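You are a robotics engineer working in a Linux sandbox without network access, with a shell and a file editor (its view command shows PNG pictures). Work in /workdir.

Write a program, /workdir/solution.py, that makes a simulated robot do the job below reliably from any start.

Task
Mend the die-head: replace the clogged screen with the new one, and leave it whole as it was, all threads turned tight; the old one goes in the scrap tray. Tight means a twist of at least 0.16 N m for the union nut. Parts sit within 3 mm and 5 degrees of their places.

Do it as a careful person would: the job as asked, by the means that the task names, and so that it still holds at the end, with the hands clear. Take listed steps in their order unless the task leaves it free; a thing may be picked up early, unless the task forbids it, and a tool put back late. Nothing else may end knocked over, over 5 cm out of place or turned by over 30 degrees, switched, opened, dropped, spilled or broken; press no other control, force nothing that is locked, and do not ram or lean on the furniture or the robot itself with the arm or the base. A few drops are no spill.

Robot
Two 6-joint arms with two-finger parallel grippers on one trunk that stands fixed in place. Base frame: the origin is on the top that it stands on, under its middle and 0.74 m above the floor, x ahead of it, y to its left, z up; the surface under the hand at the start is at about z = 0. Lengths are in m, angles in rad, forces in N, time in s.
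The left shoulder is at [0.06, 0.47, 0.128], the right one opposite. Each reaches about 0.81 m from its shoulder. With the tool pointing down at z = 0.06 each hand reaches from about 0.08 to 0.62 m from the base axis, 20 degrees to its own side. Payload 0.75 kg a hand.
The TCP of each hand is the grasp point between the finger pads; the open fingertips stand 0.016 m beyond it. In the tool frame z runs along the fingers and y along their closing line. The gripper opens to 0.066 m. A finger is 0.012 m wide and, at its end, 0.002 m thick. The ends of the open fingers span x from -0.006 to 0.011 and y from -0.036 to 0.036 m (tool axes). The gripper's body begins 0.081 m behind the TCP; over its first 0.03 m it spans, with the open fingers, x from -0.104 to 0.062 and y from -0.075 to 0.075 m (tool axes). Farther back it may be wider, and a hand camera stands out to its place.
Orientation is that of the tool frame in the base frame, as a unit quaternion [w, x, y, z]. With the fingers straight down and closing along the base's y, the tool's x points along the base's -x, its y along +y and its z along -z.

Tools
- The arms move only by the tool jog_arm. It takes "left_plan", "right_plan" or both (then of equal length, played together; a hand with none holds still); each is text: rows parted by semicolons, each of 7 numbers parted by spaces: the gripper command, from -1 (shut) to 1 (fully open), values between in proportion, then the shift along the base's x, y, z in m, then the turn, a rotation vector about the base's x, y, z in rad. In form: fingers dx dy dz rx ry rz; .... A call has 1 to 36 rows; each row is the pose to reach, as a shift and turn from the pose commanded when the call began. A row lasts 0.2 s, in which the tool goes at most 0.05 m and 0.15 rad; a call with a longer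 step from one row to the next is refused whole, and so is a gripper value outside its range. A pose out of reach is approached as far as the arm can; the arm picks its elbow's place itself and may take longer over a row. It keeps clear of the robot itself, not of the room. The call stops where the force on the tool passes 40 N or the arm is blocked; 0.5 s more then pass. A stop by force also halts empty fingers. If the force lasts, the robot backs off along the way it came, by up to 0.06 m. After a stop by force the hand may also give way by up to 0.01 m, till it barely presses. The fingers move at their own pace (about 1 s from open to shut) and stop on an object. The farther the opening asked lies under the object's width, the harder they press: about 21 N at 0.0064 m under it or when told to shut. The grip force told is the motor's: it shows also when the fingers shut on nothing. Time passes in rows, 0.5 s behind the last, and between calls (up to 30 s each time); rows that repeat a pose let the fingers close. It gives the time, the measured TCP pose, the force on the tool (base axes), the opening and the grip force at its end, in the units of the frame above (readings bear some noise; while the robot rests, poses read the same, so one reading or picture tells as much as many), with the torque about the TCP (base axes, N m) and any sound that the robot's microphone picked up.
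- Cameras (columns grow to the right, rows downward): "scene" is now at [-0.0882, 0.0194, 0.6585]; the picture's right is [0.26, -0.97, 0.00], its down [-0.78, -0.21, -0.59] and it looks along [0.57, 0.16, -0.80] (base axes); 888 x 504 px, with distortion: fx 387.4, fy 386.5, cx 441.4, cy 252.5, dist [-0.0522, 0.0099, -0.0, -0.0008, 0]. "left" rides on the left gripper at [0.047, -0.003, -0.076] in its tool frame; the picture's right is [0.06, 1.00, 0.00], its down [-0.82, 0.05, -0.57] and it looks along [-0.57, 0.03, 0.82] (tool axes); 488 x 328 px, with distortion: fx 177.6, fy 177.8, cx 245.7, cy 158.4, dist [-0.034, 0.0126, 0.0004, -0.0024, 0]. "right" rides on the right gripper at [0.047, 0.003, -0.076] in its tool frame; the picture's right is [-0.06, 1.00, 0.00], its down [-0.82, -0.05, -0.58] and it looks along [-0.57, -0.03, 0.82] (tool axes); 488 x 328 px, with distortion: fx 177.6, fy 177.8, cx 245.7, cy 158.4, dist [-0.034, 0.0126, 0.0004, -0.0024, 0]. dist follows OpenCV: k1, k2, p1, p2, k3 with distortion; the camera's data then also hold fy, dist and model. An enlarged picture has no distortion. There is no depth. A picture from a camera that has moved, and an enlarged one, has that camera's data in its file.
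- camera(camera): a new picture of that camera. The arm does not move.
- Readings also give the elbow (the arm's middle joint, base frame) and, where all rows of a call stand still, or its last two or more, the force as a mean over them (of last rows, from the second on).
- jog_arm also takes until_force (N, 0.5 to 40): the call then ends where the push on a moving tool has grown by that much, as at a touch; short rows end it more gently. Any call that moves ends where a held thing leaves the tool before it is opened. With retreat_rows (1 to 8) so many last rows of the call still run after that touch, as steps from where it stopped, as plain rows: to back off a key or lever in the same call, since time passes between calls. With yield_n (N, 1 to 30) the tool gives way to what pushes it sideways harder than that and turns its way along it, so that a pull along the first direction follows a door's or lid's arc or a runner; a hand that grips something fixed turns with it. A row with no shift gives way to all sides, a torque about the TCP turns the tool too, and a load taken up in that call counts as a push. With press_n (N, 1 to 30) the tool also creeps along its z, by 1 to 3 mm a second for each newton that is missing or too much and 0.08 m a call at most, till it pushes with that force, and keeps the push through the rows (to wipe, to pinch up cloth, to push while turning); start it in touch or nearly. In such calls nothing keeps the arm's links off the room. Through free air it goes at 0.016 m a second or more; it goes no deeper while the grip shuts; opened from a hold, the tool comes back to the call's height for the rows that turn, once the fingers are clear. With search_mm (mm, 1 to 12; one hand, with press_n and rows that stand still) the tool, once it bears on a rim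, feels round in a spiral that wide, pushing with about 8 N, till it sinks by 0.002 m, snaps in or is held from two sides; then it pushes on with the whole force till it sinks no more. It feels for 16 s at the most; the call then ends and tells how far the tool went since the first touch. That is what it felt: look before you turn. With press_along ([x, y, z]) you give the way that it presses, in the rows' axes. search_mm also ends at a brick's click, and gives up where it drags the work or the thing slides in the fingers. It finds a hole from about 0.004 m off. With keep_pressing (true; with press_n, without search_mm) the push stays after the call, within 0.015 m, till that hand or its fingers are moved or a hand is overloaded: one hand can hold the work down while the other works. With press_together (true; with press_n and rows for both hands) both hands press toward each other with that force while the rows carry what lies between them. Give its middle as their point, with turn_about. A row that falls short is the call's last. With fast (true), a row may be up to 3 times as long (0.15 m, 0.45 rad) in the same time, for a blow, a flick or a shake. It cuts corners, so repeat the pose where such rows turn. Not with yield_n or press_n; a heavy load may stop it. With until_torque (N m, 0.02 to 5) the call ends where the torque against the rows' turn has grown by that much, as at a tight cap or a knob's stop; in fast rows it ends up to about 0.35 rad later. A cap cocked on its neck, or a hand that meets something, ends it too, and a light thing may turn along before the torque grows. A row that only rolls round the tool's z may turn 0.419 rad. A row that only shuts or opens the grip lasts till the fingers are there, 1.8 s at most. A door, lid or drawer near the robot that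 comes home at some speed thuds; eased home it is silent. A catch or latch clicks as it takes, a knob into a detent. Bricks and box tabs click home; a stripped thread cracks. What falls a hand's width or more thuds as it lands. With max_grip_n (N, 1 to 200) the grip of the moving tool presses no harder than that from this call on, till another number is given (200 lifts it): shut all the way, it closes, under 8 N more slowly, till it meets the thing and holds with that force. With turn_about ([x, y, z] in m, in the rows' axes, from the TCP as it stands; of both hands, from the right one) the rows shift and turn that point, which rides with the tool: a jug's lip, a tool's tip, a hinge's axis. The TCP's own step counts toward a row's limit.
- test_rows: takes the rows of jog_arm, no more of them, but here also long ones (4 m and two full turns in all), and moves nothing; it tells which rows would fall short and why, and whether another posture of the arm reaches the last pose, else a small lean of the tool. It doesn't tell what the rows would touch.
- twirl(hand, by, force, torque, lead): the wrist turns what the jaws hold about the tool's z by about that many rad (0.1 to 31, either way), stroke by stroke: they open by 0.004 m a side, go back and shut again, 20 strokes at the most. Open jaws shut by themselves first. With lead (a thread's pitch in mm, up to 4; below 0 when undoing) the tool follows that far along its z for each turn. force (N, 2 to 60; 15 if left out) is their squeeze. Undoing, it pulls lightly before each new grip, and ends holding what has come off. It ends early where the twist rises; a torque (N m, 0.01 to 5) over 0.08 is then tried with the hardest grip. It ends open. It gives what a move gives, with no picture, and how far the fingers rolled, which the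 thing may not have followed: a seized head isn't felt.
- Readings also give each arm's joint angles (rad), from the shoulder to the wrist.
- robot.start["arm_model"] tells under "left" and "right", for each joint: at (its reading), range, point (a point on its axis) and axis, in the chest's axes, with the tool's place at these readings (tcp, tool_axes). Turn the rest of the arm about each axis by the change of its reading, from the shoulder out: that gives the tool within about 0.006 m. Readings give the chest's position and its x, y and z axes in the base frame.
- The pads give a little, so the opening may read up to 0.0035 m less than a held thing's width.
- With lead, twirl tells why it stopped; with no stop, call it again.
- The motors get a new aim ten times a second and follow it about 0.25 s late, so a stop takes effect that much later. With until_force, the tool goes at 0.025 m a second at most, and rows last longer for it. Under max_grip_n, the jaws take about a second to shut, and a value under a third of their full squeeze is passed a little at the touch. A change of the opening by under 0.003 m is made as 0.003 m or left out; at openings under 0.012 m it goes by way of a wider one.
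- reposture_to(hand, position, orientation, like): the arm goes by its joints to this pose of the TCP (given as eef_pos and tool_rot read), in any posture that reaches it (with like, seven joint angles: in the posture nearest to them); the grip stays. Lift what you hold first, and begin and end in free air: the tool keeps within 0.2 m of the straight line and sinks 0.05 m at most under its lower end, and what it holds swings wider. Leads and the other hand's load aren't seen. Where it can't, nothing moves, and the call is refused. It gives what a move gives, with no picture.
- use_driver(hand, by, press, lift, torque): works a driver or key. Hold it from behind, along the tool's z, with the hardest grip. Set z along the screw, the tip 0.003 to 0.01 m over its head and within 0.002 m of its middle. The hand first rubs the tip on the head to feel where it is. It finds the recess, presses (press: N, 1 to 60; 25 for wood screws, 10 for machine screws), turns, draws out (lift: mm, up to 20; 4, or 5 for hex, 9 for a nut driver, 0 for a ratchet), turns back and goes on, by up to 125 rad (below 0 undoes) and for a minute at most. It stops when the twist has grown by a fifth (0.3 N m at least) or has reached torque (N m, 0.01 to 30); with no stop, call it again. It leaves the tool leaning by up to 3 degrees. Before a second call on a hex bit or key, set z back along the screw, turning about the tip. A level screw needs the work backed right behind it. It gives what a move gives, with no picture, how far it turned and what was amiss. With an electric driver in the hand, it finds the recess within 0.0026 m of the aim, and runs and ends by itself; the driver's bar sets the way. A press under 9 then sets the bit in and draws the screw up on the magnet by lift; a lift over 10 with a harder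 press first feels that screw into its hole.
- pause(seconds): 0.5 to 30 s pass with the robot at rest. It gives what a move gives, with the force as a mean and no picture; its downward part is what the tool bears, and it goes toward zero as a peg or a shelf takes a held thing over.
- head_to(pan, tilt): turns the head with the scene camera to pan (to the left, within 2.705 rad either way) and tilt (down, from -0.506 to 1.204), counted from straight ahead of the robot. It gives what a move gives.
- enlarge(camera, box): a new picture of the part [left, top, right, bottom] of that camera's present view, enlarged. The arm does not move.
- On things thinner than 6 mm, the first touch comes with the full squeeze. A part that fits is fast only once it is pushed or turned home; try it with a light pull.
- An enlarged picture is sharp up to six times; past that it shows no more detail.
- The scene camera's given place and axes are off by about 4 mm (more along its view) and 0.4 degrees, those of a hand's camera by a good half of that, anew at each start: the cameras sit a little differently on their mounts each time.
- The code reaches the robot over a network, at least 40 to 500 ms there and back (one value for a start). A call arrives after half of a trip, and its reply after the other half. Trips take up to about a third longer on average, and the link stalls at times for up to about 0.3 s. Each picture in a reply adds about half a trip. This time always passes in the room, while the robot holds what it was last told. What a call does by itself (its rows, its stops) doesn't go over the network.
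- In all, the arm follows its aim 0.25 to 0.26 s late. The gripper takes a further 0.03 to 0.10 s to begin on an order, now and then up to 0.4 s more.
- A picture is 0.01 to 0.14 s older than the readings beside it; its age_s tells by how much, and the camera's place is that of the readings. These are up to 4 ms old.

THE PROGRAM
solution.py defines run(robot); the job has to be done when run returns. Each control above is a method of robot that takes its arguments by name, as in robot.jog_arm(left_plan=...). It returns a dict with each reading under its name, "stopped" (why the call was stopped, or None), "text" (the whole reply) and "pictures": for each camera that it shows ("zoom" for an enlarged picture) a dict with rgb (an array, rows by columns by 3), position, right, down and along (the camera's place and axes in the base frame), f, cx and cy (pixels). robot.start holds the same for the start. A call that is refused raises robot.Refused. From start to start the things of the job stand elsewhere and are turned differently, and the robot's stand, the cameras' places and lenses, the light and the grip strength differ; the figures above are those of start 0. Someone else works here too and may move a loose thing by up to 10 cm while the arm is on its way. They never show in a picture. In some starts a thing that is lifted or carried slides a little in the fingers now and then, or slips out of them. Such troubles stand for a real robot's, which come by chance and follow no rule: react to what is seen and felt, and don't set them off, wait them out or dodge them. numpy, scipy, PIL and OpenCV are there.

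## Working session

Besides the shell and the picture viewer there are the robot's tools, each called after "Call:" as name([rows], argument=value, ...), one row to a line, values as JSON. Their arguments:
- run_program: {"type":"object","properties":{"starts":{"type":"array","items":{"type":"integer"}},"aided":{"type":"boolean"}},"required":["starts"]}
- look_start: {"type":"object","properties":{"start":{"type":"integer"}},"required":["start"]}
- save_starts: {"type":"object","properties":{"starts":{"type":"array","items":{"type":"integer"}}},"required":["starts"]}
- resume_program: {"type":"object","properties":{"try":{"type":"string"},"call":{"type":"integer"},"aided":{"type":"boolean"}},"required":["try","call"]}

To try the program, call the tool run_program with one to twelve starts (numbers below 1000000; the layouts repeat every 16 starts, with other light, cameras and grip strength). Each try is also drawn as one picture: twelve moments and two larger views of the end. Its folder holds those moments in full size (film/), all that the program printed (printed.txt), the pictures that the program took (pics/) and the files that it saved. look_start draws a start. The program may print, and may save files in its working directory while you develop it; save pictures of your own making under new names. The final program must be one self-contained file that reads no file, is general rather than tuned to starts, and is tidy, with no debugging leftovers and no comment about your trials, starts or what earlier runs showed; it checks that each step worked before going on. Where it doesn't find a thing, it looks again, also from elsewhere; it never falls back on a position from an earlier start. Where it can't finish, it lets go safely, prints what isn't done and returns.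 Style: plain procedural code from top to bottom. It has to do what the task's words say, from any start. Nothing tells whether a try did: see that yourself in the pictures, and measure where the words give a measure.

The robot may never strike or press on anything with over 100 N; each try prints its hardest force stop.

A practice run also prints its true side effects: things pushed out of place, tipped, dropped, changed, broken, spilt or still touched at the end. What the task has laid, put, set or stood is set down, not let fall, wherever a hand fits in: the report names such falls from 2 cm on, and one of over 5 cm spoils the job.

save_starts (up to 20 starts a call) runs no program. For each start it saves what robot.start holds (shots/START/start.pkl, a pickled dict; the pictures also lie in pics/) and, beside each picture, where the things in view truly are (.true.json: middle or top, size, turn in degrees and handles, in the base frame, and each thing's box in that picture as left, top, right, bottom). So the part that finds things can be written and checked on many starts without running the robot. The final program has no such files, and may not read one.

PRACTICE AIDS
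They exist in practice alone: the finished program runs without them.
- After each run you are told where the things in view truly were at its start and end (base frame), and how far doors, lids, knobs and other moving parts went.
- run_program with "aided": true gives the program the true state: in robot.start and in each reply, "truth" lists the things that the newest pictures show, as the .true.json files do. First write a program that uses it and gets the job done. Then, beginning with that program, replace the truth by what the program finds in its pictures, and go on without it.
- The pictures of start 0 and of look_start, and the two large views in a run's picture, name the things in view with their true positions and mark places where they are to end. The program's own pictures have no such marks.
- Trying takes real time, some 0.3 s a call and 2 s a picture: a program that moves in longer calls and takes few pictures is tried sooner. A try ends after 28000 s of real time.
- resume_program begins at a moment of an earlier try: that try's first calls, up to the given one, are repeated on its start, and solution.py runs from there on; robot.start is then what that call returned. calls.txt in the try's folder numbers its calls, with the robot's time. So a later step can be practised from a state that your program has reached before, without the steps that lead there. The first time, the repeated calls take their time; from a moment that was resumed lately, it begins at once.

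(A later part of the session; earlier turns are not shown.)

```bash
cd /workdir && cat src/a_head.py src/b_kin.py src/c_move.py src/d_view.py src/e_fit.py
```

```text
"""Change the screen of the die-head.

From the bottom up the die-head is: stand, screen, breaker plate, strand die, and the
union nut over them all. The left hand takes it apart and puts it together; the right
hand fetches the new screen. The arms' own readings are some degrees and millimetres
off, so every grip and every placing is aimed by fitting outlines to the hand's pictures.
"""
from functools import partial
from itertools import product
from types import SimpleNamespace

import cv2
import numpy as np
from scipy.spatial.distance import cdist
from scipy.spatial.transform import Rotation

UP = np.array([0.0, 0.0, 1.0])
LEVEL = np.eye(3)

# The robot. Places on the hand are in the tool frame; balls are x, y, z and radius.
JOINTS = [0, 1, 3, 4, 5, 6]
REST_POSTURE = [0.0, -0.35, 0.0, 1.96, 0.0, 1.5, 0.0]
LINK, HAND_LENGTH, FULL_OPENING = 0.303, 0.2, 0.066
PINCH = np.array([0.0043, 0.0, 0.016])
FINGER = np.array([[-0.0139, 0.0038, -0.014], [-0.0004, -0.0003, 0.016], [0.0094, -0.0003, 0.016],
                   [0.0094, 0.001, 0.016], [0.0148, 0.0171, -0.014]])
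HAND_BALLS = np.array(
    [[x, side * y, z, radius] for side in (-1, 1) for x, y, z, radius in
     [(0.004, 0.037, 0.007, 0.009), (0, 0.046, -0.016, 0.016), (-0.005, 0.052, -0.05, 0.028), (0, 0.05, -0.105, 0.04)]]
    + [[0.05, 0, -0.088, 0.033], [-0.07, 0, -0.115, 0.04], [0, 0, -0.15, 0.045], [0, 0, -0.2, 0.045]])
CLOSE_UP = [98, 0, 392, 198]
LEANS, UTMOST_LEAN = np.arange(0, 0.65, 0.1), 0.7
MARGIN, HOVER = 0.025, 0.035
WORK_AREA = np.array([[-0.2, -0.68], [0.8, 0.68]])

# What is in the way is kept as upright posts: x, y, top and radius.
MAST = np.array([[0, 0, 0.02, 0.06]] + [[-0.25 * height, 0, height, 0.03] for height in np.arange(0.04, 0.55, 0.04)])
TABLE = np.array([0, 0, 0.005, 9])

# The turned parts, with their outer and inner profiles as (radius, height) from the foot up.
RECESS = [(0.0139, 0), (0.0127, 0.0012), (0.0127, 0.0055)]
DISC = SimpleNamespace(
    profile=[(0.019, 0), (0.019, 0.0152), (0.0182, 0.016), (0.012, 0.016), (0.012, 0.0198), (0.0108, 0.021)],
    hollow=RECESS, radius=0.019, height=0.021, waist=0.008,
    grip_height=0.006, grip_width=0.038, weight=1.4, overlap=0.005)
DIE = SimpleNamespace(
    profile=[(0.019, 0), (0.019, 0.0112), (0.0182, 0.012), (0.01, 0.012), (0.01, 0.03), (0.006, 0.034)],
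    hollow=RECESS, radius=0.019, height=0.034, waist=0.007,
    grip_height=0.017, grip_width=0.02, weight=1.4, overlap=0.005)
NUT = SimpleNamespace(
    profile=[(0.0275, 0), (0.0275, 0.0613), (0.0269, 0.062), (0.011, 0.062)],
    hollow=[(0.0225, 0), (0.0225, 0.056)], radius=0.0275, height=0.062, waist=0.035,
    grip_height=0.042, grip_width=0.055, weight=5.5, overlap=0.07)
BOSS = [(0.04, 0.016), (0.022, 0.018), (0.022, 0.034), (0.012, 0.039)]
NUT_HOME, NUT_FREE, PITCH = 0.022, 0.03, 0.002
STROKE, TIGHT = 3.2, 0.2
SLAB_HEIGHT, TRAY_FLOOR, TRAY_WALL = 0.012, 0.004, 0.004
LEAFLET_FOOT = np.array([[0.096, 0.21, 0], [0.096, -0.21, 0], [-0.096, -0.21, 0], [-0.096, 0.21, 0]])
LEAFLET_BOARD = np.array([[0.096, 0.21, 0], [0.096, -0.21, 0], [-0.055, -0.21, 0.265], [-0.055, 0.21, 0.265]])

# Hues, as the logarithms of red and of blue over green, less those of the table.
HUES = {"wood": (-0.02, 0), "paper": (-0.11, 0.2), "teal": (-0.65, 0.31), "red": (0.6, 0.2), "green": (-0.45, 0.07)}


class Mishap(Exception):
    """An attempt has not worked, and is worth making again."""


class Trouble(Exception):
    """A step cannot be done."""


# ---------------------------------------------------------------- kinematics

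def turn(vector):
    return Rotation.from_rotvec(vector).as_matrix()


def turn_between(new, old):
    return Rotation.from_matrix(new @ old.T).as_rotvec()


def norm(vector):
    return np.linalg.norm(vector, axis=-1)


def righting(axis):
    """The rotation vector that stands an axis upright."""
    across = np.cross(axis, UP)
    return across * np.arctan2(norm(across), axis[2]) / (norm(across) + 1e-12)


def pointing_down(heading, lean=0.0):
    """Tool axes with the fingers down, leaning ahead along the heading."""
    return turn(heading * UP) @ turn([0, -lean, 0]) @ np.diag([-1.0, 1.0, -1.0])


def forward(arm, q):
    """The tool's place and axes, the Jacobian and the joints' places at these angles."""
    axes, shift, spindles, joints = np.eye(3), arm.chest, [], []
    for spindle, point, step in zip(arm.spindles, arm.points, turn(arm.spindles * (q - arm.at)[:, None])):
        spindles.append(axes @ spindle)
        joints.append(axes @ point + shift)
        shift = shift + axes @ (point - step @ point)
        axes = axes @ step
    tcp, spindles, joints = axes @ arm.tcp + shift, np.array(spindles), np.array(joints)
    return tcp, axes @ arm.tool_axes, np.hstack([np.cross(spindles, tcp - joints), spindles]).T, joints


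def inverse(arm, place, axes, q):
    """Joint angles near q that bring the tool to a pose, or as near to it as they can."""
    for _ in range(40):
        tcp, tool_axes, jacobian, _ = forward(arm, q)
        miss = np.r_[place - tcp, turn_between(axes, tool_axes)]
        if abs(miss).max() < 1e-5:
            break
        step = np.linalg.solve(jacobian.T @ jacobian + 1e-4 * np.eye(6), jacobian.T @ miss)
        q = np.clip(q + step * min(1, 0.5 / abs(step).max()), *arm.limits.T)
    return q


def make_arm(robot, hand):
    model = robot.start["arm_model"][hand]
    spindles = np.array(model["axis"])[JOINTS]
    arm = SimpleNamespace(
        robot=robot, hand=hand, chest=np.array(robot.start["chest position"]),
        spindles=spindles / norm(spindles)[:, None], points=np.array(model["point"])[JOINTS],
        at=np.array(model["at"])[JOINTS], limits=np.array(model["range"])[JOINTS],
        tcp=np.array(model["tcp"]), tool_axes=Rotation.from_matrix(np.array(model["tool_axes"]).T).as_matrix(),
        rise=0.0, twist=np.zeros(3), doubt=0.1, grip=1.0, held=None, hold=None, load=0.0, stickiness=np.ones((2, 6)))
    arm.shoulder = arm.chest + arm.points[1]
    take_readings(arm, robot.start)
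    arm.order = idle_order(arm)
    picture = robot.start["pictures"][hand]
    arm.eye = arm.read_axes.T @ (picture["position"] - arm.read_place)
    arm.eye_axes = arm.read_axes.T @ camera_axes(picture)
    return arm


def take_readings(arm, reply):
    q = np.array(reply[arm.hand + "_joint angles"])[JOINTS]
    tcp, _, jacobian, _ = forward(arm, q)
    arm.q = q + np.linalg.pinv(jacobian[:3]) @ (reply[arm.hand + "_eef_pos"] - tcp)
    arm.read_place, arm.read_axes = forward(arm, arm.q)[:2]
    arm.opening = reply[arm.hand + "_opening"]
    arm.reply = reply


def heading_to(arm, place):
    return np.arctan2(place[1] - arm.shoulder[1], place[0] - arm.shoulder[0])


def tool_pose(arm):
    """Where the tool is, with its true height and tilt. The tilt's error turns with the waist."""
    waist = turn(heading_to(arm, arm.read_place) * UP)
    return arm.read_place + arm.rise * UP, turn(waist @ arm.twist) @ arm.read_axes


def as_read(arm, place, axes):
    """What the motors will read when the tool is at this pose."""
    waist = turn(heading_to(arm, place) * UP)
    return place - arm.rise * UP, turn(-waist @ arm.twist) @ axes


def to_tool(arm, pose):
    place, axes = tool_pose(arm)
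    return (pose[0] - place) @ axes, axes.T @ pose[1]


def from_tool(arm, pose):
    place, axes = tool_pose(arm)
    return place + axes @ pose[0], axes @ pose[1]


# ---------------------------------------------------------------- moving

def send(arm, poses):
    """Play poses, given as the motors read them."""
    for first in range(0, len(poses), 36):
        chunk = poses[first:first + 36]
        rows = [np.r_[arm.grip, place - arm.order[0], turn_between(axes, arm.order[1])] for place, axes in chunk]
        plan = "; ".join(" ".join(f"{value:.6f}" for value in row) for row in rows)
        take_readings(arm, arm.robot.jog_arm(**{arm.hand + "_plan": plan}))
        arm.order = chunk[-1]
        stopped = arm.reply["stopped"] or ""
        lost = arm.held and (arm.opening < 0.008 or "left the tool" in stopped)
        if lost:
            arm.load = 0.0
        if stopped:
            arm.order = idle_order(arm)
        if stopped or lost:
            raise Mishap(f"the {arm.held.name} has slipped from the hand" if lost else stopped)


def line(start, end, step, angle=0.12):
    """Poses on the straight way from one pose to another, the first left out."""
    shift, swing = end[0] - start[0], turn_between(end[1], start[1])
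    count = int(max(1, np.ceil(norm(shift) / step), np.ceil(norm(swing) / angle)))
    return [(start[0] + shift * k / count, turn(swing * k / count) @ start[1]) for k in range(1, count + 1)]


def arc(arm, start, end, count=8):
    """Poses on the way from one pose to another that swings round the shoulder, the first left out."""
    swing = heading_to(arm, end[0]) - heading_to(arm, start[0])
    back = turn(-swing * UP)
    shift, tilt = arm.shoulder + back @ (end[0] - arm.shoulder) - start[0], turn_between(back @ end[1], start[1])
    poses = []
    for share in np.arange(1, count + 1) / count:
        waist = turn(share * swing * UP)
        poses.append((arm.shoulder + waist @ (start[0] + share * shift - arm.shoulder), waist @ turn(share * tilt) @ start[1]))
    return poses


def sag_and_friction(arm, place):
    """How far each joint hangs off its aim, and how far it trails the aim when it moves."""
    reach = norm((place - arm.shoulder)[:2])
    shoulder = 0.051 * reach - 0.0038
    burden = arm.load * np.array([0, 0.0037 * reach, 0.00075, 0, 0, 0])
    sag = -np.array([0, shoulder, 0.0092, 0, 0, 0]) - burden
    return sag, np.array([0.0043, 0.6 * shoulder, 0.007, 0.002, 0.001, 0.003]) + 0.2 * burden


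def idle_order(arm):
    """The aim at which the arm stays where it is."""
    return forward(arm, arm.q + sag_and_friction(arm, arm.read_place)[0])[:2]


def move(arm, poses, step=0.03, free=False):
    """Go through true poses on straight lines, aiming beyond them by the joints' sag and friction.

    A move through free air also teaches how sticky each joint is, either way."""
    here, q, aims = tool_pose(arm), arm.q, [arm.order]
    lead = inverse(arm, *arm.order, q) - q - sag_and_friction(arm, here[0])[0]
    resting, last_way = q, np.zeros(6)
    for start, end in zip([here] + poses, poses):
        for place, axes in line(start, end, step):
            q = inverse(arm, *as_read(arm, place, axes), q)
            sag, friction = sag_and_friction(arm, place)
            way = np.sign(q - resting) * (abs(q - resting) > 0.0012)
            back, forth = arm.stickiness * friction
            lead = np.select([way < 0, way > 0], [-back, forth], np.clip(lead, -back, forth))
            resting, last_way = np.where(way, q, resting), np.where(way, way, last_way)
            aims += line(aims[-1], forward(arm, q + sag + lead)[:2], 0.048, 0.145)
    before = arm.q  # DEV
    send(arm, aims[1:])
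    dev_move(arm, before, q, last_way, sag, friction, lead, free)  # DEV
    if free:
        shortfall = np.clip(last_way * (q - arm.q) / friction, -1, 1)
        arm.stickiness = np.clip(arm.stickiness + 0.35 * shortfall * [last_way < 0, last_way > 0], 0, 2.5)


def settle(arm, place, axes, within):
    """Go to a true pose and correct until the tool is there."""
    for _ in range(5):
        move(arm, [(place, axes)], 0.005, free=True)
        miss = place - tool_pose(arm)[0]
        dbg("   settle", miss * 1000)  # DEV
        if norm(miss[:2]) < within and abs(miss[2]) < 1.5 * within:
            break


def set_fingers(arm, opening):
    arm.grip = float(np.clip(2 * opening / FULL_OPENING - 1, -1, 1))
    send(arm, [arm.order] * 3)


def rest_pose(arm):
    heading = 0.3 * np.sign(arm.shoulder[1])
    return arm.shoulder * [1, 1, 0] + turn(heading * UP) @ [0.26, 0, 0.22], pointing_down(heading)


def anchor(arm):
    """Aim the arm at its rest pose outright, so that the aim that later rows start from is known."""
    place, axes = rest_pose(arm)
    x, y, z, w = Rotation.from_matrix(axes).as_quat().tolist()
    take_readings(arm, arm.robot.reposture_to(hand=arm.hand, position=place.tolist(), orientation=[w, x, y, z], like=REST_POSTURE))
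    arm.order = idle_order(arm) if arm.reply["stopped"] else (place, axes)


# ---------------------------------------------------------------- pictures

def camera_axes(picture):
    return Rotation.from_matrix(np.array([picture["right"], picture["down"], picture["along"]]).T).as_matrix()


def make_view(picture, eye, axes):
    """A picture freed of distortion, with the camera's pose and a mask of its usable part."""
    lens = np.array([[picture["f"], 0, picture["cx"]], [0, picture.get("fy", picture["f"]), picture["cy"]], [0, 0, 1]])
    rgb = np.asarray(picture["rgb"], np.float32)
    usable = np.zeros(rgb.shape[:2], np.uint8)
    usable[3:-3, 3:-3] = 1
    if picture.get("dist") is not None:
        maps = cv2.initUndistortRectifyMap(lens, np.array(picture["dist"]), None, lens, usable.shape[::-1], cv2.CV_32FC1)
        rgb, usable = cv2.remap(rgb, *maps, cv2.INTER_CUBIC), cv2.remap(usable, *maps, cv2.INTER_NEAREST)
    rgb = np.maximum(cv2.GaussianBlur(rgb, (0, 0), 0.7), 0)
    return SimpleNamespace(rgb=rgb, tones=np.sqrt(rgb + 10), usable=usable, lens=lens, eye=eye, axes=axes)


def project(view, points):
    seen = (points - view.eye) @ view.axes @ view.lens.T
    return seen[..., :2] / np.maximum(seen[..., 2:], 0.005)


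def on_level(view, pixels, height):
    """Where the rays through these pixels meet a level plane."""
    pixels = np.asarray(pixels, float)
    rays = np.concatenate([pixels, np.ones_like(pixels[..., :1])], -1) @ np.linalg.inv(view.lens).T @ view.axes.T
    return view.eye + rays * (height - view.eye[2]) / rays[..., 2:]


def sample(image, pixels, mode=cv2.INTER_LINEAR):
    pixels = np.clip(pixels, -10, 5000).astype(np.float32)
    return cv2.remap(image, pixels[..., 0], pixels[..., 1], mode)


def hull_of(view, points):
    return cv2.convexHull(np.clip(project(view, points), -9000, 9000).astype(np.int32))


def without(view, bodies):
    """The view with what lies behind these bodies, each a set of points, masked out."""
    usable = view.usable.copy()
    for points in bodies:
        cv2.fillConvexPoly(usable, hull_of(view, points), 0)
    return SimpleNamespace(**{**vars(view), "usable": cv2.erode(usable, np.ones((7, 7)))})


# ---------------------------------------------------------------- fitting outlines
# An outline is an array with one row for each edge point, in the thing's own frame: the point,
# the edge's direction, the outward direction, and the change of colour that is expected
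# outward across it (zero where any edge will do).

def edge_rows(points, along, outward, cue=(0, 0, 0)):
    return np.hstack(np.broadcast_arrays(points, along, outward, np.asarray(cue, float)))


def straight_edge(start, end, outward, count, cue=(0, 0, 0)):
    start, end = np.asarray(start), np.asarray(end)
    return edge_rows(start + np.linspace(0.06, 0.94, count)[:, None] * (end - start), end - start, outward, cue)


def spokes(count):
    angles = np.linspace(0, 2 * np.pi, count, endpoint=False)
    return np.stack([np.cos(angles), np.sin(angles), np.zeros(count)], -1)


def round_edge(radius, height, count=48, cue=(0, 0, 0)):
    return edge_rows(spokes(count) * radius + height * UP, np.cross(UP, spokes(count)), spokes(count), cue)


def radius_at(profile, heights):
    return np.interp(heights, *np.array(profile).T[::-1], 0, 0)


def in_sight(points, eye, profile, hollow=((0, 0),)):
    """Which points are not hidden from the eye by a turned body with these profiles."""
    rays = points[:, None] + np.geomspace(0.0005, 0.07, 30)[:, None] * ((eye - points) / norm(eye - points)[:, None])[:, None]
    outer, inner = radius_at(profile, rays[..., 2]), radius_at(hollow, rays[..., 2])
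    return ~((inner + 0.0001 < norm(rays[..., :2])) & (norm(rays[..., :2]) < outer - 0.0001)).any(1)


def part_outline(shape, eye):
    """The visible rims and flanks of a turned part."""
    rows = [round_edge(radius, height) for radius, height in shape.hollow + shape.profile]
    for (radius, low), (next_radius, high) in zip(shape.profile, shape.profile[1:]):
        if radius == next_radius and high - low > 0.01 and norm(eye[:2]) > 1.3 * radius:
            for side in (-1, 1):
                angle = np.arctan2(eye[1], eye[0]) + side * np.arccos(radius / norm(eye[:2]))
                out = np.array([np.cos(angle), np.sin(angle), 0])
                rows.append(straight_edge(out * radius + low * UP, out * radius + high * UP, out, int((high - low) / 0.003)))
    rows = np.vstack(rows)
    return rows[in_sight(rows[:, :3], eye, shape.profile, shape.hollow)]


def slab_outline(half, bevel, cue, eye):
    """The outermost edges of an oblong slab, as seen from the eye."""
    rows = []
    for out, (reach, length) in zip(spokes(4), [half, half[::-1]] * 2):
        edges = [(reach, bevel), (reach, SLAB_HEIGHT - bevel), (reach - bevel, SLAB_HEIGHT)]
        reach, level = max(edges, key=lambda edge: (edge[0] - eye @ out) / (eye[2] - edge[1]))
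        middle, along = out * reach + level * UP, np.cross(UP, out) * length
        rows.append(straight_edge(middle - along, middle + along, out, 30, cue))
    return np.vstack(rows)


def stand_outline(eye):
    flange = round_edge(0.04, 0.016, 60, (-0.6, 0.6, 0.5))
    flange[flange[:, 6:9] @ eye > 0.04, 2] = SLAB_HEIGHT
    rows = np.vstack([slab_outline((0.075, 0.065), 0.0015, (0.85, -0.1, -0.5), eye), flange])
    return rows[in_sight(rows[:, :3], eye, BOSS[1:])]


def finger_corners(arm, side):
    """In the tool frame: a finger's far edge, the corners of its tip, and its outer edge."""
    return (FINGER + [0, arm.opening / 2, 0]) * [1, side, 1]


def finger_outline(arm):
    rows = []
    for side in (-1, 1):
        corners = finger_corners(arm, side)
        for first, out in ((0, [-1, -side, 0]), (1, [0, -side, 1]), (3, [1, 0, 1])):
            rows.append(straight_edge(corners[first], corners[first + 1], out, 15, (0.58, 0.58, 0.58)))
    return np.vstack(rows)


def edge_normals(view, rows, place, axes):
    """The edge points in the picture, and the outward normals there."""
    points = place + rows[:, :3] @ axes.T
    pixels = project(view, points)
    along = project(view, points + 1e-3 * rows[:, 3:6] @ axes.T) - pixels
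    outward = project(view, points + 1e-3 * rows[:, 6:9] @ axes.T) - pixels
    normals = along[:, ::-1] * [1, -1] / (norm(along)[:, None] + 1e-12)
    return pixels, normals * np.sign((normals * outward).sum(1))[:, None]


def match_edges(view, rows, place, axes, reach):
    """For each edge point the clearest edge of the picture within reach (pixels) across it."""
    pixels, normals = edge_normals(view, rows, place, axes)
    steps = np.arange(-np.ceil(2 * reach) - 1, np.ceil(2 * reach) + 2) / 2
    track = pixels[:, None] + normals[:, None] * steps[:, None]
    slope = np.gradient(sample(view.tones, track), 0.5, axis=1)
    along = normals[:, None, ::-1] * [1, -1]
    askew = norm(sample(view.tones, track + along) - sample(view.tones, track - along)) > 0.8 * norm(slope) + 0.15
    cue = rows[:, None, 9:]
    strength = np.where(cue.any(2), (slope * cue).sum(2), norm(slope)) * (1 - 0.4 * (steps / steps[-1]) ** 2)
    usable = sample(view.usable, track, cv2.INTER_NEAREST) > 0
    before, middle, after = strength[:, :-2], strength[:, 1:-1], strength[:, 2:]
    peaks = np.where((middle > before) & (middle >= after) & (usable & ~askew)[:, 1:-1], middle, 0)
    best = np.arange(len(rows)), peaks.argmax(1)
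    bend = np.minimum(before[best] - 2 * middle[best] + after[best], -1e-6)
    offset = steps[1:-1][best[1]] + np.clip(0.25 * (before[best] - after[best]) / bend, -0.5, 0.5)
    seen = usable[:, len(steps) // 2]
    weight = np.clip((peaks[best] - 0.06) / 0.25, 0, 1)
    return rows[seen, :3], (pixels + normals * offset[:, None])[seen], normals[seen], weight[seen]


def fit_outline(view, outline, pose, slack, angle):
    """Shift and turn a pose until the outline lies on the picture's edges.

    slack tells how far each of the six freedoms may be off, in the thing's axes, and angle how far
    away edges are sought at first. Gives the pose and the share of the outline that is borne out."""
    place, axes = pose
    stiffness = np.diag(1 / np.square(slack))
    for reach in np.geomspace(angle * view.lens[0, 0], 1.5, 5):
        points, edges, normals, weight = match_edges(view, outline((view.eye - place) @ axes), place, axes, reach)
        nudged = np.array([points + 1e-5 * unit for unit in LEVEL] + [points + 1e-5 * np.cross(unit, points) for unit in LEVEL])
        for _ in range(4):
            pixels = project(view, place + points @ axes.T)
            slopes = ((project(view, place + nudged @ axes.T) - pixels) * normals).sum(2) / 1e-5
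            miss = ((edges - pixels) * normals).sum(1)
            trusted = slopes * weight / (max(0.4, 0.2 * reach) ** 2 + miss ** 2) / 4
            back = np.r_[(pose[0] - place) @ axes, turn_between(pose[1], axes) @ axes]
            step = np.linalg.solve(stiffness + trusted @ slopes.T, stiffness @ back + trusted @ miss)
            place, axes = place + axes @ step[:3], axes @ turn(step[3:])
    return (place, axes), weight[abs(miss) < 0.8].sum() / max(30, len(weight))


def level_grid(middle, steps):
    return middle + np.stack(np.meshgrid(steps, steps, [0.0]), -1)[:, :, 0]


def best_places(places, score, count):
    peaks = (score == cv2.dilate(score, np.ones((5, 5)))) & (score > 0)
    return places[peaks][np.argsort(-score[peaks])[:count]]


def likely_places(view, outline, pose, radius, grain, count):
    """The places on the pose's level, within a radius, where the outline best lies on edges."""
    place, axes = pose
    blur = max(0.5, 0.5 * grain * view.lens[0, 0] / norm(place - view.eye))
    tones = cv2.GaussianBlur(view.tones, (0, 0), blur)
    slopes = [np.gradient(tones, axis=axis) * np.hypot(blur, 1.2) for axis in (1, 0)]
    tiles = int(np.ceil(radius / grain / 10))
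    places = level_grid(place, (np.arange(20 * tiles) - 10 * tiles) * grain)
    score = np.zeros(places.shape[:2], np.float32)
    for row, column in np.ndindex(tiles, tiles):
        tile = np.s_[20 * row:20 * row + 20, 20 * column:20 * column + 20]
        spots = places[tile].reshape(-1, 3)
        rows = outline((view.eye - spots.mean(0)) @ axes)
        nx, ny = edge_normals(view, rows, spots.mean(0), axes)[1].T[:, :, None]
        pixels = project(view, spots[:, None] + rows[:, :3] @ axes.T)
        gx, gy = (sample(slope, pixels) for slope in slopes)
        across, along = gx * nx + gy * ny, gx * ny - gy * nx
        strength = np.where(rows[:, 9:].any(1), (across * rows[:, 9:]).sum(2), norm(across)) - 2 * norm(along)
        usable = sample(view.usable, pixels, cv2.INTER_NEAREST)
        borne = (np.clip(strength / 0.25, 0, 1) * usable).sum(1) / np.maximum(usable.sum(1), 0.6 * len(rows))
        score[tile] = borne.reshape(20, 20)
    return best_places(places, score * (norm(places - place) <= radius), count)


def best_fit(view, outline, poses, slack, angle):
    """The best fit from among several first guesses, and its support."""
    fits = [fit_outline(view, outline, pose, slack, angle) for pose in poses]
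    return max(fits, key=lambda fit: fit[1], default=(None, 0.0))


def contrast(view, inner, outer):
    """How well colours tell each row of inner pixels from the same row of outer ones, from 0 to 1."""
    pixels = np.hstack([inner, outer])
    tones, usable = sample(view.tones, pixels), sample(view.usable, pixels, cv2.INTER_NEAREST) + 1e-6
    tones -= 0.85 * tones.mean(2, keepdims=True)
    alike = (1 + (norm(tones[:, None] - tones[:, :, None]) / 0.5) ** 2) ** -4 - np.eye(pixels.shape[1])
    within = np.arange(pixels.shape[1]) < inner.shape[1]
    shares = [usable * side / (usable @ side)[:, None] for side in (within, ~within)]
    like_inner, like_outer = (np.einsum("kij,kj->ki", alike, share) for share in shares)
    told = ((shares[0] - shares[1]) * like_inner / (like_inner + like_outer + 1e-12)).sum(1)
    return told.clip(0) * np.minimum(usable[:, within].mean(1) / 0.7, usable[:, ~within].mean(1) / 0.4).clip(0, 1)


def stands_out(view, points):
    """How unlike in colour a body, given by points on it, is to what is around it."""
    pixels = project(view, points)
    middle, ways = pixels.mean(0), spokes(40)[:, :2]
    reach = ((pixels - middle) @ ways.T).max(0)
    border = ways / (ways @ ways.T / reach).max(1, keepdims=True)
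    inner = np.vstack([middle + share * (pixels - middle) for share in (0.5, 0.9)])
    outer = np.vstack([middle + share * border for share in (1.08, 1.2, 1.32)])
    return contrast(view, inner[None], outer[None])[0]


def blobs(view, size, about, radius, count):
    """The places within a radius where a round patch of this size is most unlike what is around it."""
    places = level_grid(about, np.arange(-radius, radius, size / 5))
    rings = [np.vstack([size * share * spokes(14) for share in shares]) @ view.axes.T for shares in ((0.35, 0.7), (1.4, 1.7))]
    score = contrast(view, *(project(view, places.reshape(-1, 1, 3) + ring) for ring in rings))
    return best_places(places, cv2.blur(score.reshape(places.shape[:2]), (3, 3)), count)
```

```bash
cd /workdir && cat src/f_bench.py src/g_scene.py src/j_thread.py
```

```text
# ---------------------------------------------------------------- the things on the bench

def make_slab(name, hue, half, outline):
    return SimpleNamespace(name=name, hue=hue, half=np.array(half), outline=outline, place=np.zeros(3), axes=LEVEL)


def make_tray(name, hue, cue):
    return make_slab(name, hue, (0.08, 0.1), partial(slab_outline, (0.08, 0.1), 0.0005, cue))


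def make_part(name, shape, seat, tint):
    """seat is the height of its foot on the stand; tint, the logarithms of red over blue and of its brightness."""
    return SimpleNamespace(name=name, shape=shape, seat=seat, tint=tint, outline=partial(part_outline, shape),
                           place=seat * UP, axes=LEVEL, mounted=True, stuck=False, astray=False)


def make_bench(robot):
    bench = SimpleNamespace(
        robot=robot, left=make_arm(robot, "left"), right=make_arm(robot, "right"),
        stand=make_slab("die-head", "teal", (0.075, 0.065), stand_outline),
        scrap=make_tray("scrap tray", "red", (-0.3, 0.9, 0.1)),
        spares=make_tray("spares tray", "green", (0.9, -0.2, 0)),
        old=make_part("clogged screen", DISC, 0.034, (0.15, -1.2)),
        new=make_part("new screen", DISC, 0.034, (1.1, -0.6)),
        plate=make_part("breaker plate", DISC, 0.05, (0.1, -0.25)),
        die=make_part("strand die", DIE, 0.066, (1.3, -0.5)),
        nut=make_part("union nut", NUT, NUT_FREE, (0.0, -0.85)),
        gaze=None, first_view=None, table=None, bare=None, leaflet=np.zeros((0, 3)), current=None)
    bench.nut.place, bench.nut.stuck = NUT_HOME * UP, True
    bench.new.place, bench.new.mounted = None, False
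    bench.arms = [bench.left, bench.right]
    bench.slabs = [bench.stand, bench.scrap, bench.spares]
    bench.parts = [bench.old, bench.new, bench.plate, bench.die, bench.nut]
    return bench


def standing(bench):
    """The parts whose places are known and that are not in a hand."""
    return [part for part in bench.parts if part.place is not None and all(arm.held is not part for arm in bench.arms)]


def note_slab(bench, slab, place, axes):
    """Note where the stand or a tray is. What is mounted on the stand goes with it."""
    for part in bench.parts:
        if part.mounted and slab is bench.stand:
            part.place = part.place + place * [1, 1, 0] - slab.place
    slab.place, slab.axes = place * [1, 1, 0], turn(np.arctan2(axes[1, 0], axes[0, 0]) * UP)


def beyond_edge(slab, places):
    """How far places lie outside a slab's edge; below zero inside it."""
    return (abs((places - slab.place) @ slab.axes)[..., :2] - slab.half).max(-1)


def inland(bench, places):
    """How far places lie within the table's edge."""
    return np.array([cv2.pointPolygonTest(bench.table, (x, y), True) for x, y, _ in places])


def ground(bench, place):
    """The height of what a part would stand on at this place."""
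    if beyond_edge(bench.stand, place) < 0:
        return SLAB_HEIGHT
    return TRAY_FLOOR if min(beyond_edge(tray, place) for tray in (bench.scrap, bench.spares)) < 0 else 0.0


def can_rest(bench, part, pose):
    """Whether a part can be at this pose without floating, and without running through the boss or another part."""
    shape, (place, axes) = part.shape, pose
    if place[2] - sink(shape, axes) > 0.035 and (axes[2, 2] < 0.75 or norm((place - bench.stand.place)[:2]) > 0.03):
        return False
    heights = np.linspace(0.001, shape.height - 0.001, 9)
    wall = place + circles(zip((radius_at(shape.profile, heights) + radius_at(shape.hollow, heights)) / 2, heights)) @ axes.T
    others = [other for other in standing(bench) if other is not part and not other.astray]
    bodies = [((wall - other.place) @ other.axes, other.shape.profile) for other in others]
    for points, profile in bodies + [(wall - bench.stand.place, BOSS)]:
        core = radius_at(profile, points[:, 2:] + [-0.004, 0.004]).min(1) - 0.002
        if (norm(points[:, :2]) < core).any():
            return False
    return True


def circles(profile):
    return np.vstack([radius * spokes(16) + height * UP for radius, height in profile])


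def rims(shape, pose):
    return pose[0] + circles(shape.profile) @ pose[1].T


def sink(shape, axes):
    """How far below the middle of its foot a tilted part reaches."""
    return -rims(shape, (np.zeros(3), axes))[:, 2].min()


def waist_of(shape, pose):
    return pose[0] + shape.waist * pose[1][:, 2]


def summit(part):
    """The place over a part's middle at the height of its highest point."""
    pose = part.place, part.axes
    return np.r_[waist_of(part.shape, pose)[:2], rims(part.shape, pose)[:, 2].max()]


def is_upright(axes):
    return axes[2, 2] > np.cos(0.07)


def seat_of(bench, part):
    return bench.stand.place + part.seat * UP


def is_seated(bench, part):
    miss = part.place - seat_of(bench, part)
    return part.mounted and norm(miss[:2]) < 0.0025 and miss[2] < 0.0015 and part.axes[2, 2] > np.cos(0.045)


# ---------------------------------------------------------------- looking over the table

def scene_view(robot, about=None):
    """The scene camera's view, or an enlarged part of it about a place."""
    picture = robot.camera(camera="scene")["pictures"]["scene"]
    view = make_view(picture, np.array(picture["position"]), camera_axes(picture))
    if about is not None:
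        size = np.array(view.usable.shape[::-1])
        middle = np.clip(project(view, about), size / 6, size * 5 / 6)
        box = np.r_[middle - size / 6, middle + size / 6].round().astype(int).tolist()
        picture = robot.enlarge(camera="scene", box=box)["pictures"]["zoom"]
        view = make_view(picture, np.array(picture["position"]), camera_axes(picture))
    dev_scene(picture)  # DEV
    return view


def table_grid(step):
    xs, ys = (np.arange(low, high, step) for low, high in WORK_AREA.T)
    return np.stack(np.meshgrid(xs, ys, [0.0]), -1).reshape(-1, 3)


def hue_masks(view):
    logs = np.log(view.rgb + 8)
    warm = sample(logs, project(view, table_grid(0.02))[None])[0]
    wood = np.median(warm[(warm[:, 0] > warm[:, 1] - 0.03) & (warm[:, 1] > warm[:, 2] + 0.1)], axis=0)
    hue = (logs - wood)[..., [0, 2]] - (logs - wood)[..., [1]] * [1, 0.92]
    nearest = np.argmin([norm((hue - each) * [1, 2]) for each in HUES.values()], axis=0)
    masks = {name: (nearest == index) & (view.usable > 0) for index, name in enumerate(HUES)}
    masks["paper"] &= logs[..., 1] > wood[1] - 0.6
    masks["wood"] &= logs[..., 1] > wood[1] - 1.0
    return {name: mask.astype(np.uint8) for name, mask in masks.items()}


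def patches(mask):
    """The borders of a mask's patches, the largest first."""
    mask = cv2.morphologyEx(mask, cv2.MORPH_OPEN, np.ones((3, 3)))
    borders = cv2.findContours(mask, cv2.RETR_EXTERNAL, cv2.CHAIN_APPROX_NONE)[0]
    return [border[:, 0] for border in sorted(borders, key=cv2.contourArea, reverse=True)]


def find_leaflet(view, paper, wood):
    """Points on the leaflet, found by laying its silhouette over what is paper."""
    worth = cv2.resize(paper - wood.astype(np.float32), None, fx=0.25, fy=0.25, interpolation=cv2.INTER_AREA)

    def placed(corners, guess):
        return corners @ turn(guess[2] * UP).T + np.r_[guess[:2], 0]

    def covered(guess):
        cover = np.zeros(worth.shape, np.uint8)
        for face in project(view, placed(np.array([LEAFLET_FOOT, LEAFLET_BOARD]), guess)):
            cv2.fillConvexPoly(cover, (4 * np.clip(face, -9000, 9000) - 6).astype(np.int32), 1, shift=4)
        return worth[cover > 0].sum()

    def climb(guess):
        for step in (0.08, 0.04, 0.04, 0.02, 0.02, 0.02, 0.01, 0.01, 0.01, 0.005, 0.005):
            moves = np.diag([step, step, 3 * step])
            guess = max([guess, *(guess + moves), *(guess - moves)], key=covered)
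        return guess

    pixels = np.argwhere(worth > 0.9)[:, ::-1] * 4
    if len(pixels) < 60:
        return np.zeros((0, 3))
    middle = np.median(on_level(view, pixels, 0.02), axis=0)[:2]
    best = max((climb(np.r_[middle, yaw]) for yaw in np.arange(12) * np.pi / 6), key=covered)
    board = placed(LEAFLET_BOARD, best)
    points = np.linspace(np.linspace(board[0], board[1], 17), np.linspace(board[3], board[2], 17), 13)
    return np.vstack([*points, placed(LEAFLET_FOOT, best)])


def find_slab(view, mask, slab):
    """The pose of the stand or of a tray, from the patches of its hue."""
    guesses = []
    for border in patches(mask)[:6]:
        middle, size, angle = cv2.minAreaRect(on_level(view, border, SLAB_HEIGHT / 2)[:, :2].astype(np.float32))
        if 0.08 < max(size) < 0.3:
            guesses += [(np.r_[middle, 0], turn(np.radians(angle + more) * UP)) for more in (0, 90)]
    pose, support = best_fit(view, slab.outline, guesses, [0.03, 0.03, 0.02, 1e-4, 1e-4, 0.3], 0.02)
    dbg("scene", slab.name, pose and pose[0] * 1000, round(support, 2))  # DEV
    return (on_level(view, project(view, pose[0]), 0), pose[1]) if support > 0.65 else None


def survey(bench, view):
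    """Find the stand, the trays, the leaflet and the bare table in a view. Tells whether all were there."""
    masks = hue_masks(view)
    table = np.zeros_like(view.usable)
    for border in patches(masks["wood"])[:1]:
        hull = cv2.convexHull(border)[:, 0]
        cv2.fillConvexPoly(table, hull, 1)
        bench.table = on_level(view, hull, 0)[:, :2].clip(*WORK_AREA).astype(np.float32)
    cv2.fillConvexPoly(table, hull_of(view, np.vstack([post[:3] + post[3] * spokes(12) for post in MAST])), 0)
    bench.leaflet = find_leaflet(view, masks["paper"] & table, masks["wood"])
    if len(bench.leaflet):
        cv2.fillConvexPoly(table, hull_of(view, bench.leaflet), 0)
    bare = cv2.morphologyEx((masks["wood"] | masks["paper"]) & table, cv2.MORPH_CLOSE, np.ones((9, 9)))
    grid = table_grid(0.015)
    about = project(view, grid[:, None] + 0.035 * np.vstack([spokes(8), [0, 0, 0]]))
    bench.bare = grid[sample(bare, about, cv2.INTER_NEAREST).all(1)]
    for slab in bench.slabs:
        pose = find_slab(view, masks[slab.hue] & table, slab)
        if pose is None:
            return False
        note_slab(bench, slab, *pose)
    return True


def past_the_parts(bench, view):
    """The view with the parts masked out whose places are known."""
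    bodies = [rims(part.shape, (part.place, part.axes)) for part in standing(bench) if not part.astray]
    return without(view, [points for points in bodies if ((points - view.eye) @ view.axes[:, 2]).min() > 0.02])


def changes(bench):
    """The places on the table that look otherwise than at first, and where no part is known to be."""
    bench.robot.head_to(**bench.gaze)
    view, first = past_the_parts(bench, scene_view(bench.robot)), bench.first_view
    swing = view.lens @ view.axes.T @ first.axes @ np.linalg.inv(first.lens)
    before = cv2.warpPerspective(first.tones, swing, view.usable.shape[::-1], borderMode=cv2.BORDER_REPLICATE)
    before *= np.median(view.tones / before, axis=(0, 1))
    changed = (norm(view.tones - before) > 1.0).astype(np.uint8) & view.usable
    borders = patches(cv2.morphologyEx(changed, cv2.MORPH_CLOSE, np.ones((3, 3))))
    places = [on_level(view, border.mean(0), SLAB_HEIGHT) for border in borders if cv2.contourArea(border) > 25]
    dbg("changes", np.array(places) * 1000, [cv2.contourArea(b) for b in borders])  # DEV
    return [place for place, depth in zip(places, inland(bench, places)) if depth > -0.01]


def spot_part(bench, part, about, radius):
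    """Find a loose part with the scene camera. Tells whether it was there."""
    view = scene_view(bench.robot, about)
    places = likely_places(view, part.outline, (np.r_[about[:2], TRAY_FLOOR], LEVEL), radius, 0.0015, 12)
    guesses = [(place, LEVEL) for place in places]
    pose, support = best_fit(view, part.outline, guesses, [0.005, 0.005, 1e-4, 0.01, 0.01, 1e-4], 0.004)
    dbg("spot", part.name, pose and pose[0] * 1000, round(support, 2))  # DEV
    if support > 0.5:
        part.place, part.axes = on_level(view, project(view, pose[0]), ground(bench, pose[0])), LEVEL
    return support > 0.5


# ---------------------------------------------------------------- turning the nut

def come_to_nut(bench, arm):
    bench.current = bench.nut
    lean = LEANS[ease(arm, posts_on(bench), NUT, bench.nut.place).argmax()]
    hover_over(bench, arm, bench.nut, lean, 0)
    aim_at(bench, arm, bench.nut, lambda: grip_pose(arm, bench.nut.place + (NUT.height + 0.008) * UP), 0.002)


def grip_nut(bench, arm, roll):
    """Wind the wrist to a roll above the nut, and grip the nut from there."""
    nut = bench.nut
    above = nut.place + (NUT.height + 0.005) * UP
    now = np.arctan2(*(pointing_down(heading_to(arm, nut.place)).T @ tool_pose(arm)[1])[1::-1, 0])
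    move(arm, [grip_pose(arm, above, 0, each) for each in np.linspace(now, roll, 2 + int(abs(roll - now) / 0.118))], 0.008)
    aim_at(bench, arm, nut, lambda: grip_pose(arm, nut.place + NUT.grip_height * UP, 0, roll), 0.0015)
    set_fingers(arm, 0)
    if not grips(arm, NUT.grip_width):
        raise Mishap("the union nut is badly gripped")


def turn_nut(bench, arm, angle):
    """Turn the gripped nut, clockwise for an angle above zero. Gives the twist that the wrist reads against it."""
    (place, axes), middle = tool_pose(arm), bench.stand.place
    shares = np.linspace(0, angle, 2 + int(abs(angle) / 0.118))[1:]
    move(arm, [(middle + turn(-share * UP) @ (place - middle) - share * PITCH / (2 * np.pi) * UP, turn(-share * UP) @ axes)
               for share in shares])
    dbg("turned %.2f" % angle, arm.reply[arm.hand + "_torque"], arm.reply[arm.hand + "_contact_force"], arm.opening)  # DEV
    return np.sign(angle) * arm.reply[arm.hand + "_torque"][2]


def release_nut(bench, arm):
    """Let the nut go. Gives the height of its foot."""
    relax(arm)
    set_fingers(arm, FULL_OPENING)
    sight_closely(bench, arm, bench.nut)
    dbg("NUT %.2f" % (bench.nut.place[2] * 1000), to_tool(arm, (bench.nut.place + NUT.grip_height * UP, LEVEL))[0] * 1000), tr("nut", "stand")  # DEV
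    return bench.nut.place[2]


def leave_nut(bench, arm):
    shift_up(arm, NUT.height - NUT.grip_height + 0.012, 0.008)
    move(arm, [grip_pose(arm, bench.nut.place + (NUT.height + HOVER) * UP, 0.2)])


def turn_to_stop(bench, arm, way, running_twists):
    """Make a stroke in short steps, feeling for the thread's end. Tells whether the nut has come up tight against it."""
    turned, twist, firm = 0.0, 0.0, 0
    while turned < STROKE:
        step = 0.2 if twist < 0.07 and not firm else 0.05
        twist = turn_nut(bench, arm, way * step) - np.median(running_twists or [0.15])
        turned += step
        firm += twist > TIGHT
        if firm >= 4 or twist > 2 * TIGHT:
            return True
    return False


def unscrew(bench):
    """Turn the nut until it has risen off its thread."""
    arm, running_twists = bench.left, []
    come_to_nut(bench, arm)
    for _ in range(16):
        grip_nut(bench, arm, STROKE / 2)
        if bench.nut.place[2] < NUT_FREE - 0.0006:
            running_twists.append(turn_nut(bench, arm, -STROKE))
            release_nut(bench, arm)
        else:
            turn_to_stop(bench, arm, -1, running_twists)
            release_nut(bench, arm)
            bench.nut.stuck = False
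            return leave_nut(bench, arm)
    raise Mishap("the union nut does not come undone")


def screw_down(bench):
    """Run the nut down its thread and tighten it."""
    arm, running_twists = bench.left, []
    come_to_nut(bench, arm)
    for _ in range(16):
        grip_nut(bench, arm, -STROKE / 2)
        if bench.nut.place[2] > NUT_HOME + 0.0016:
            running_twists.append(turn_nut(bench, arm, STROKE))
            release_nut(bench, arm)
        else:
            tight = turn_to_stop(bench, arm, 1, running_twists)
            if release_nut(bench, arm) < NUT_HOME + 0.001 and tight:
                return leave_nut(bench, arm)
    raise Mishap("the union nut does not run down its thread")
```

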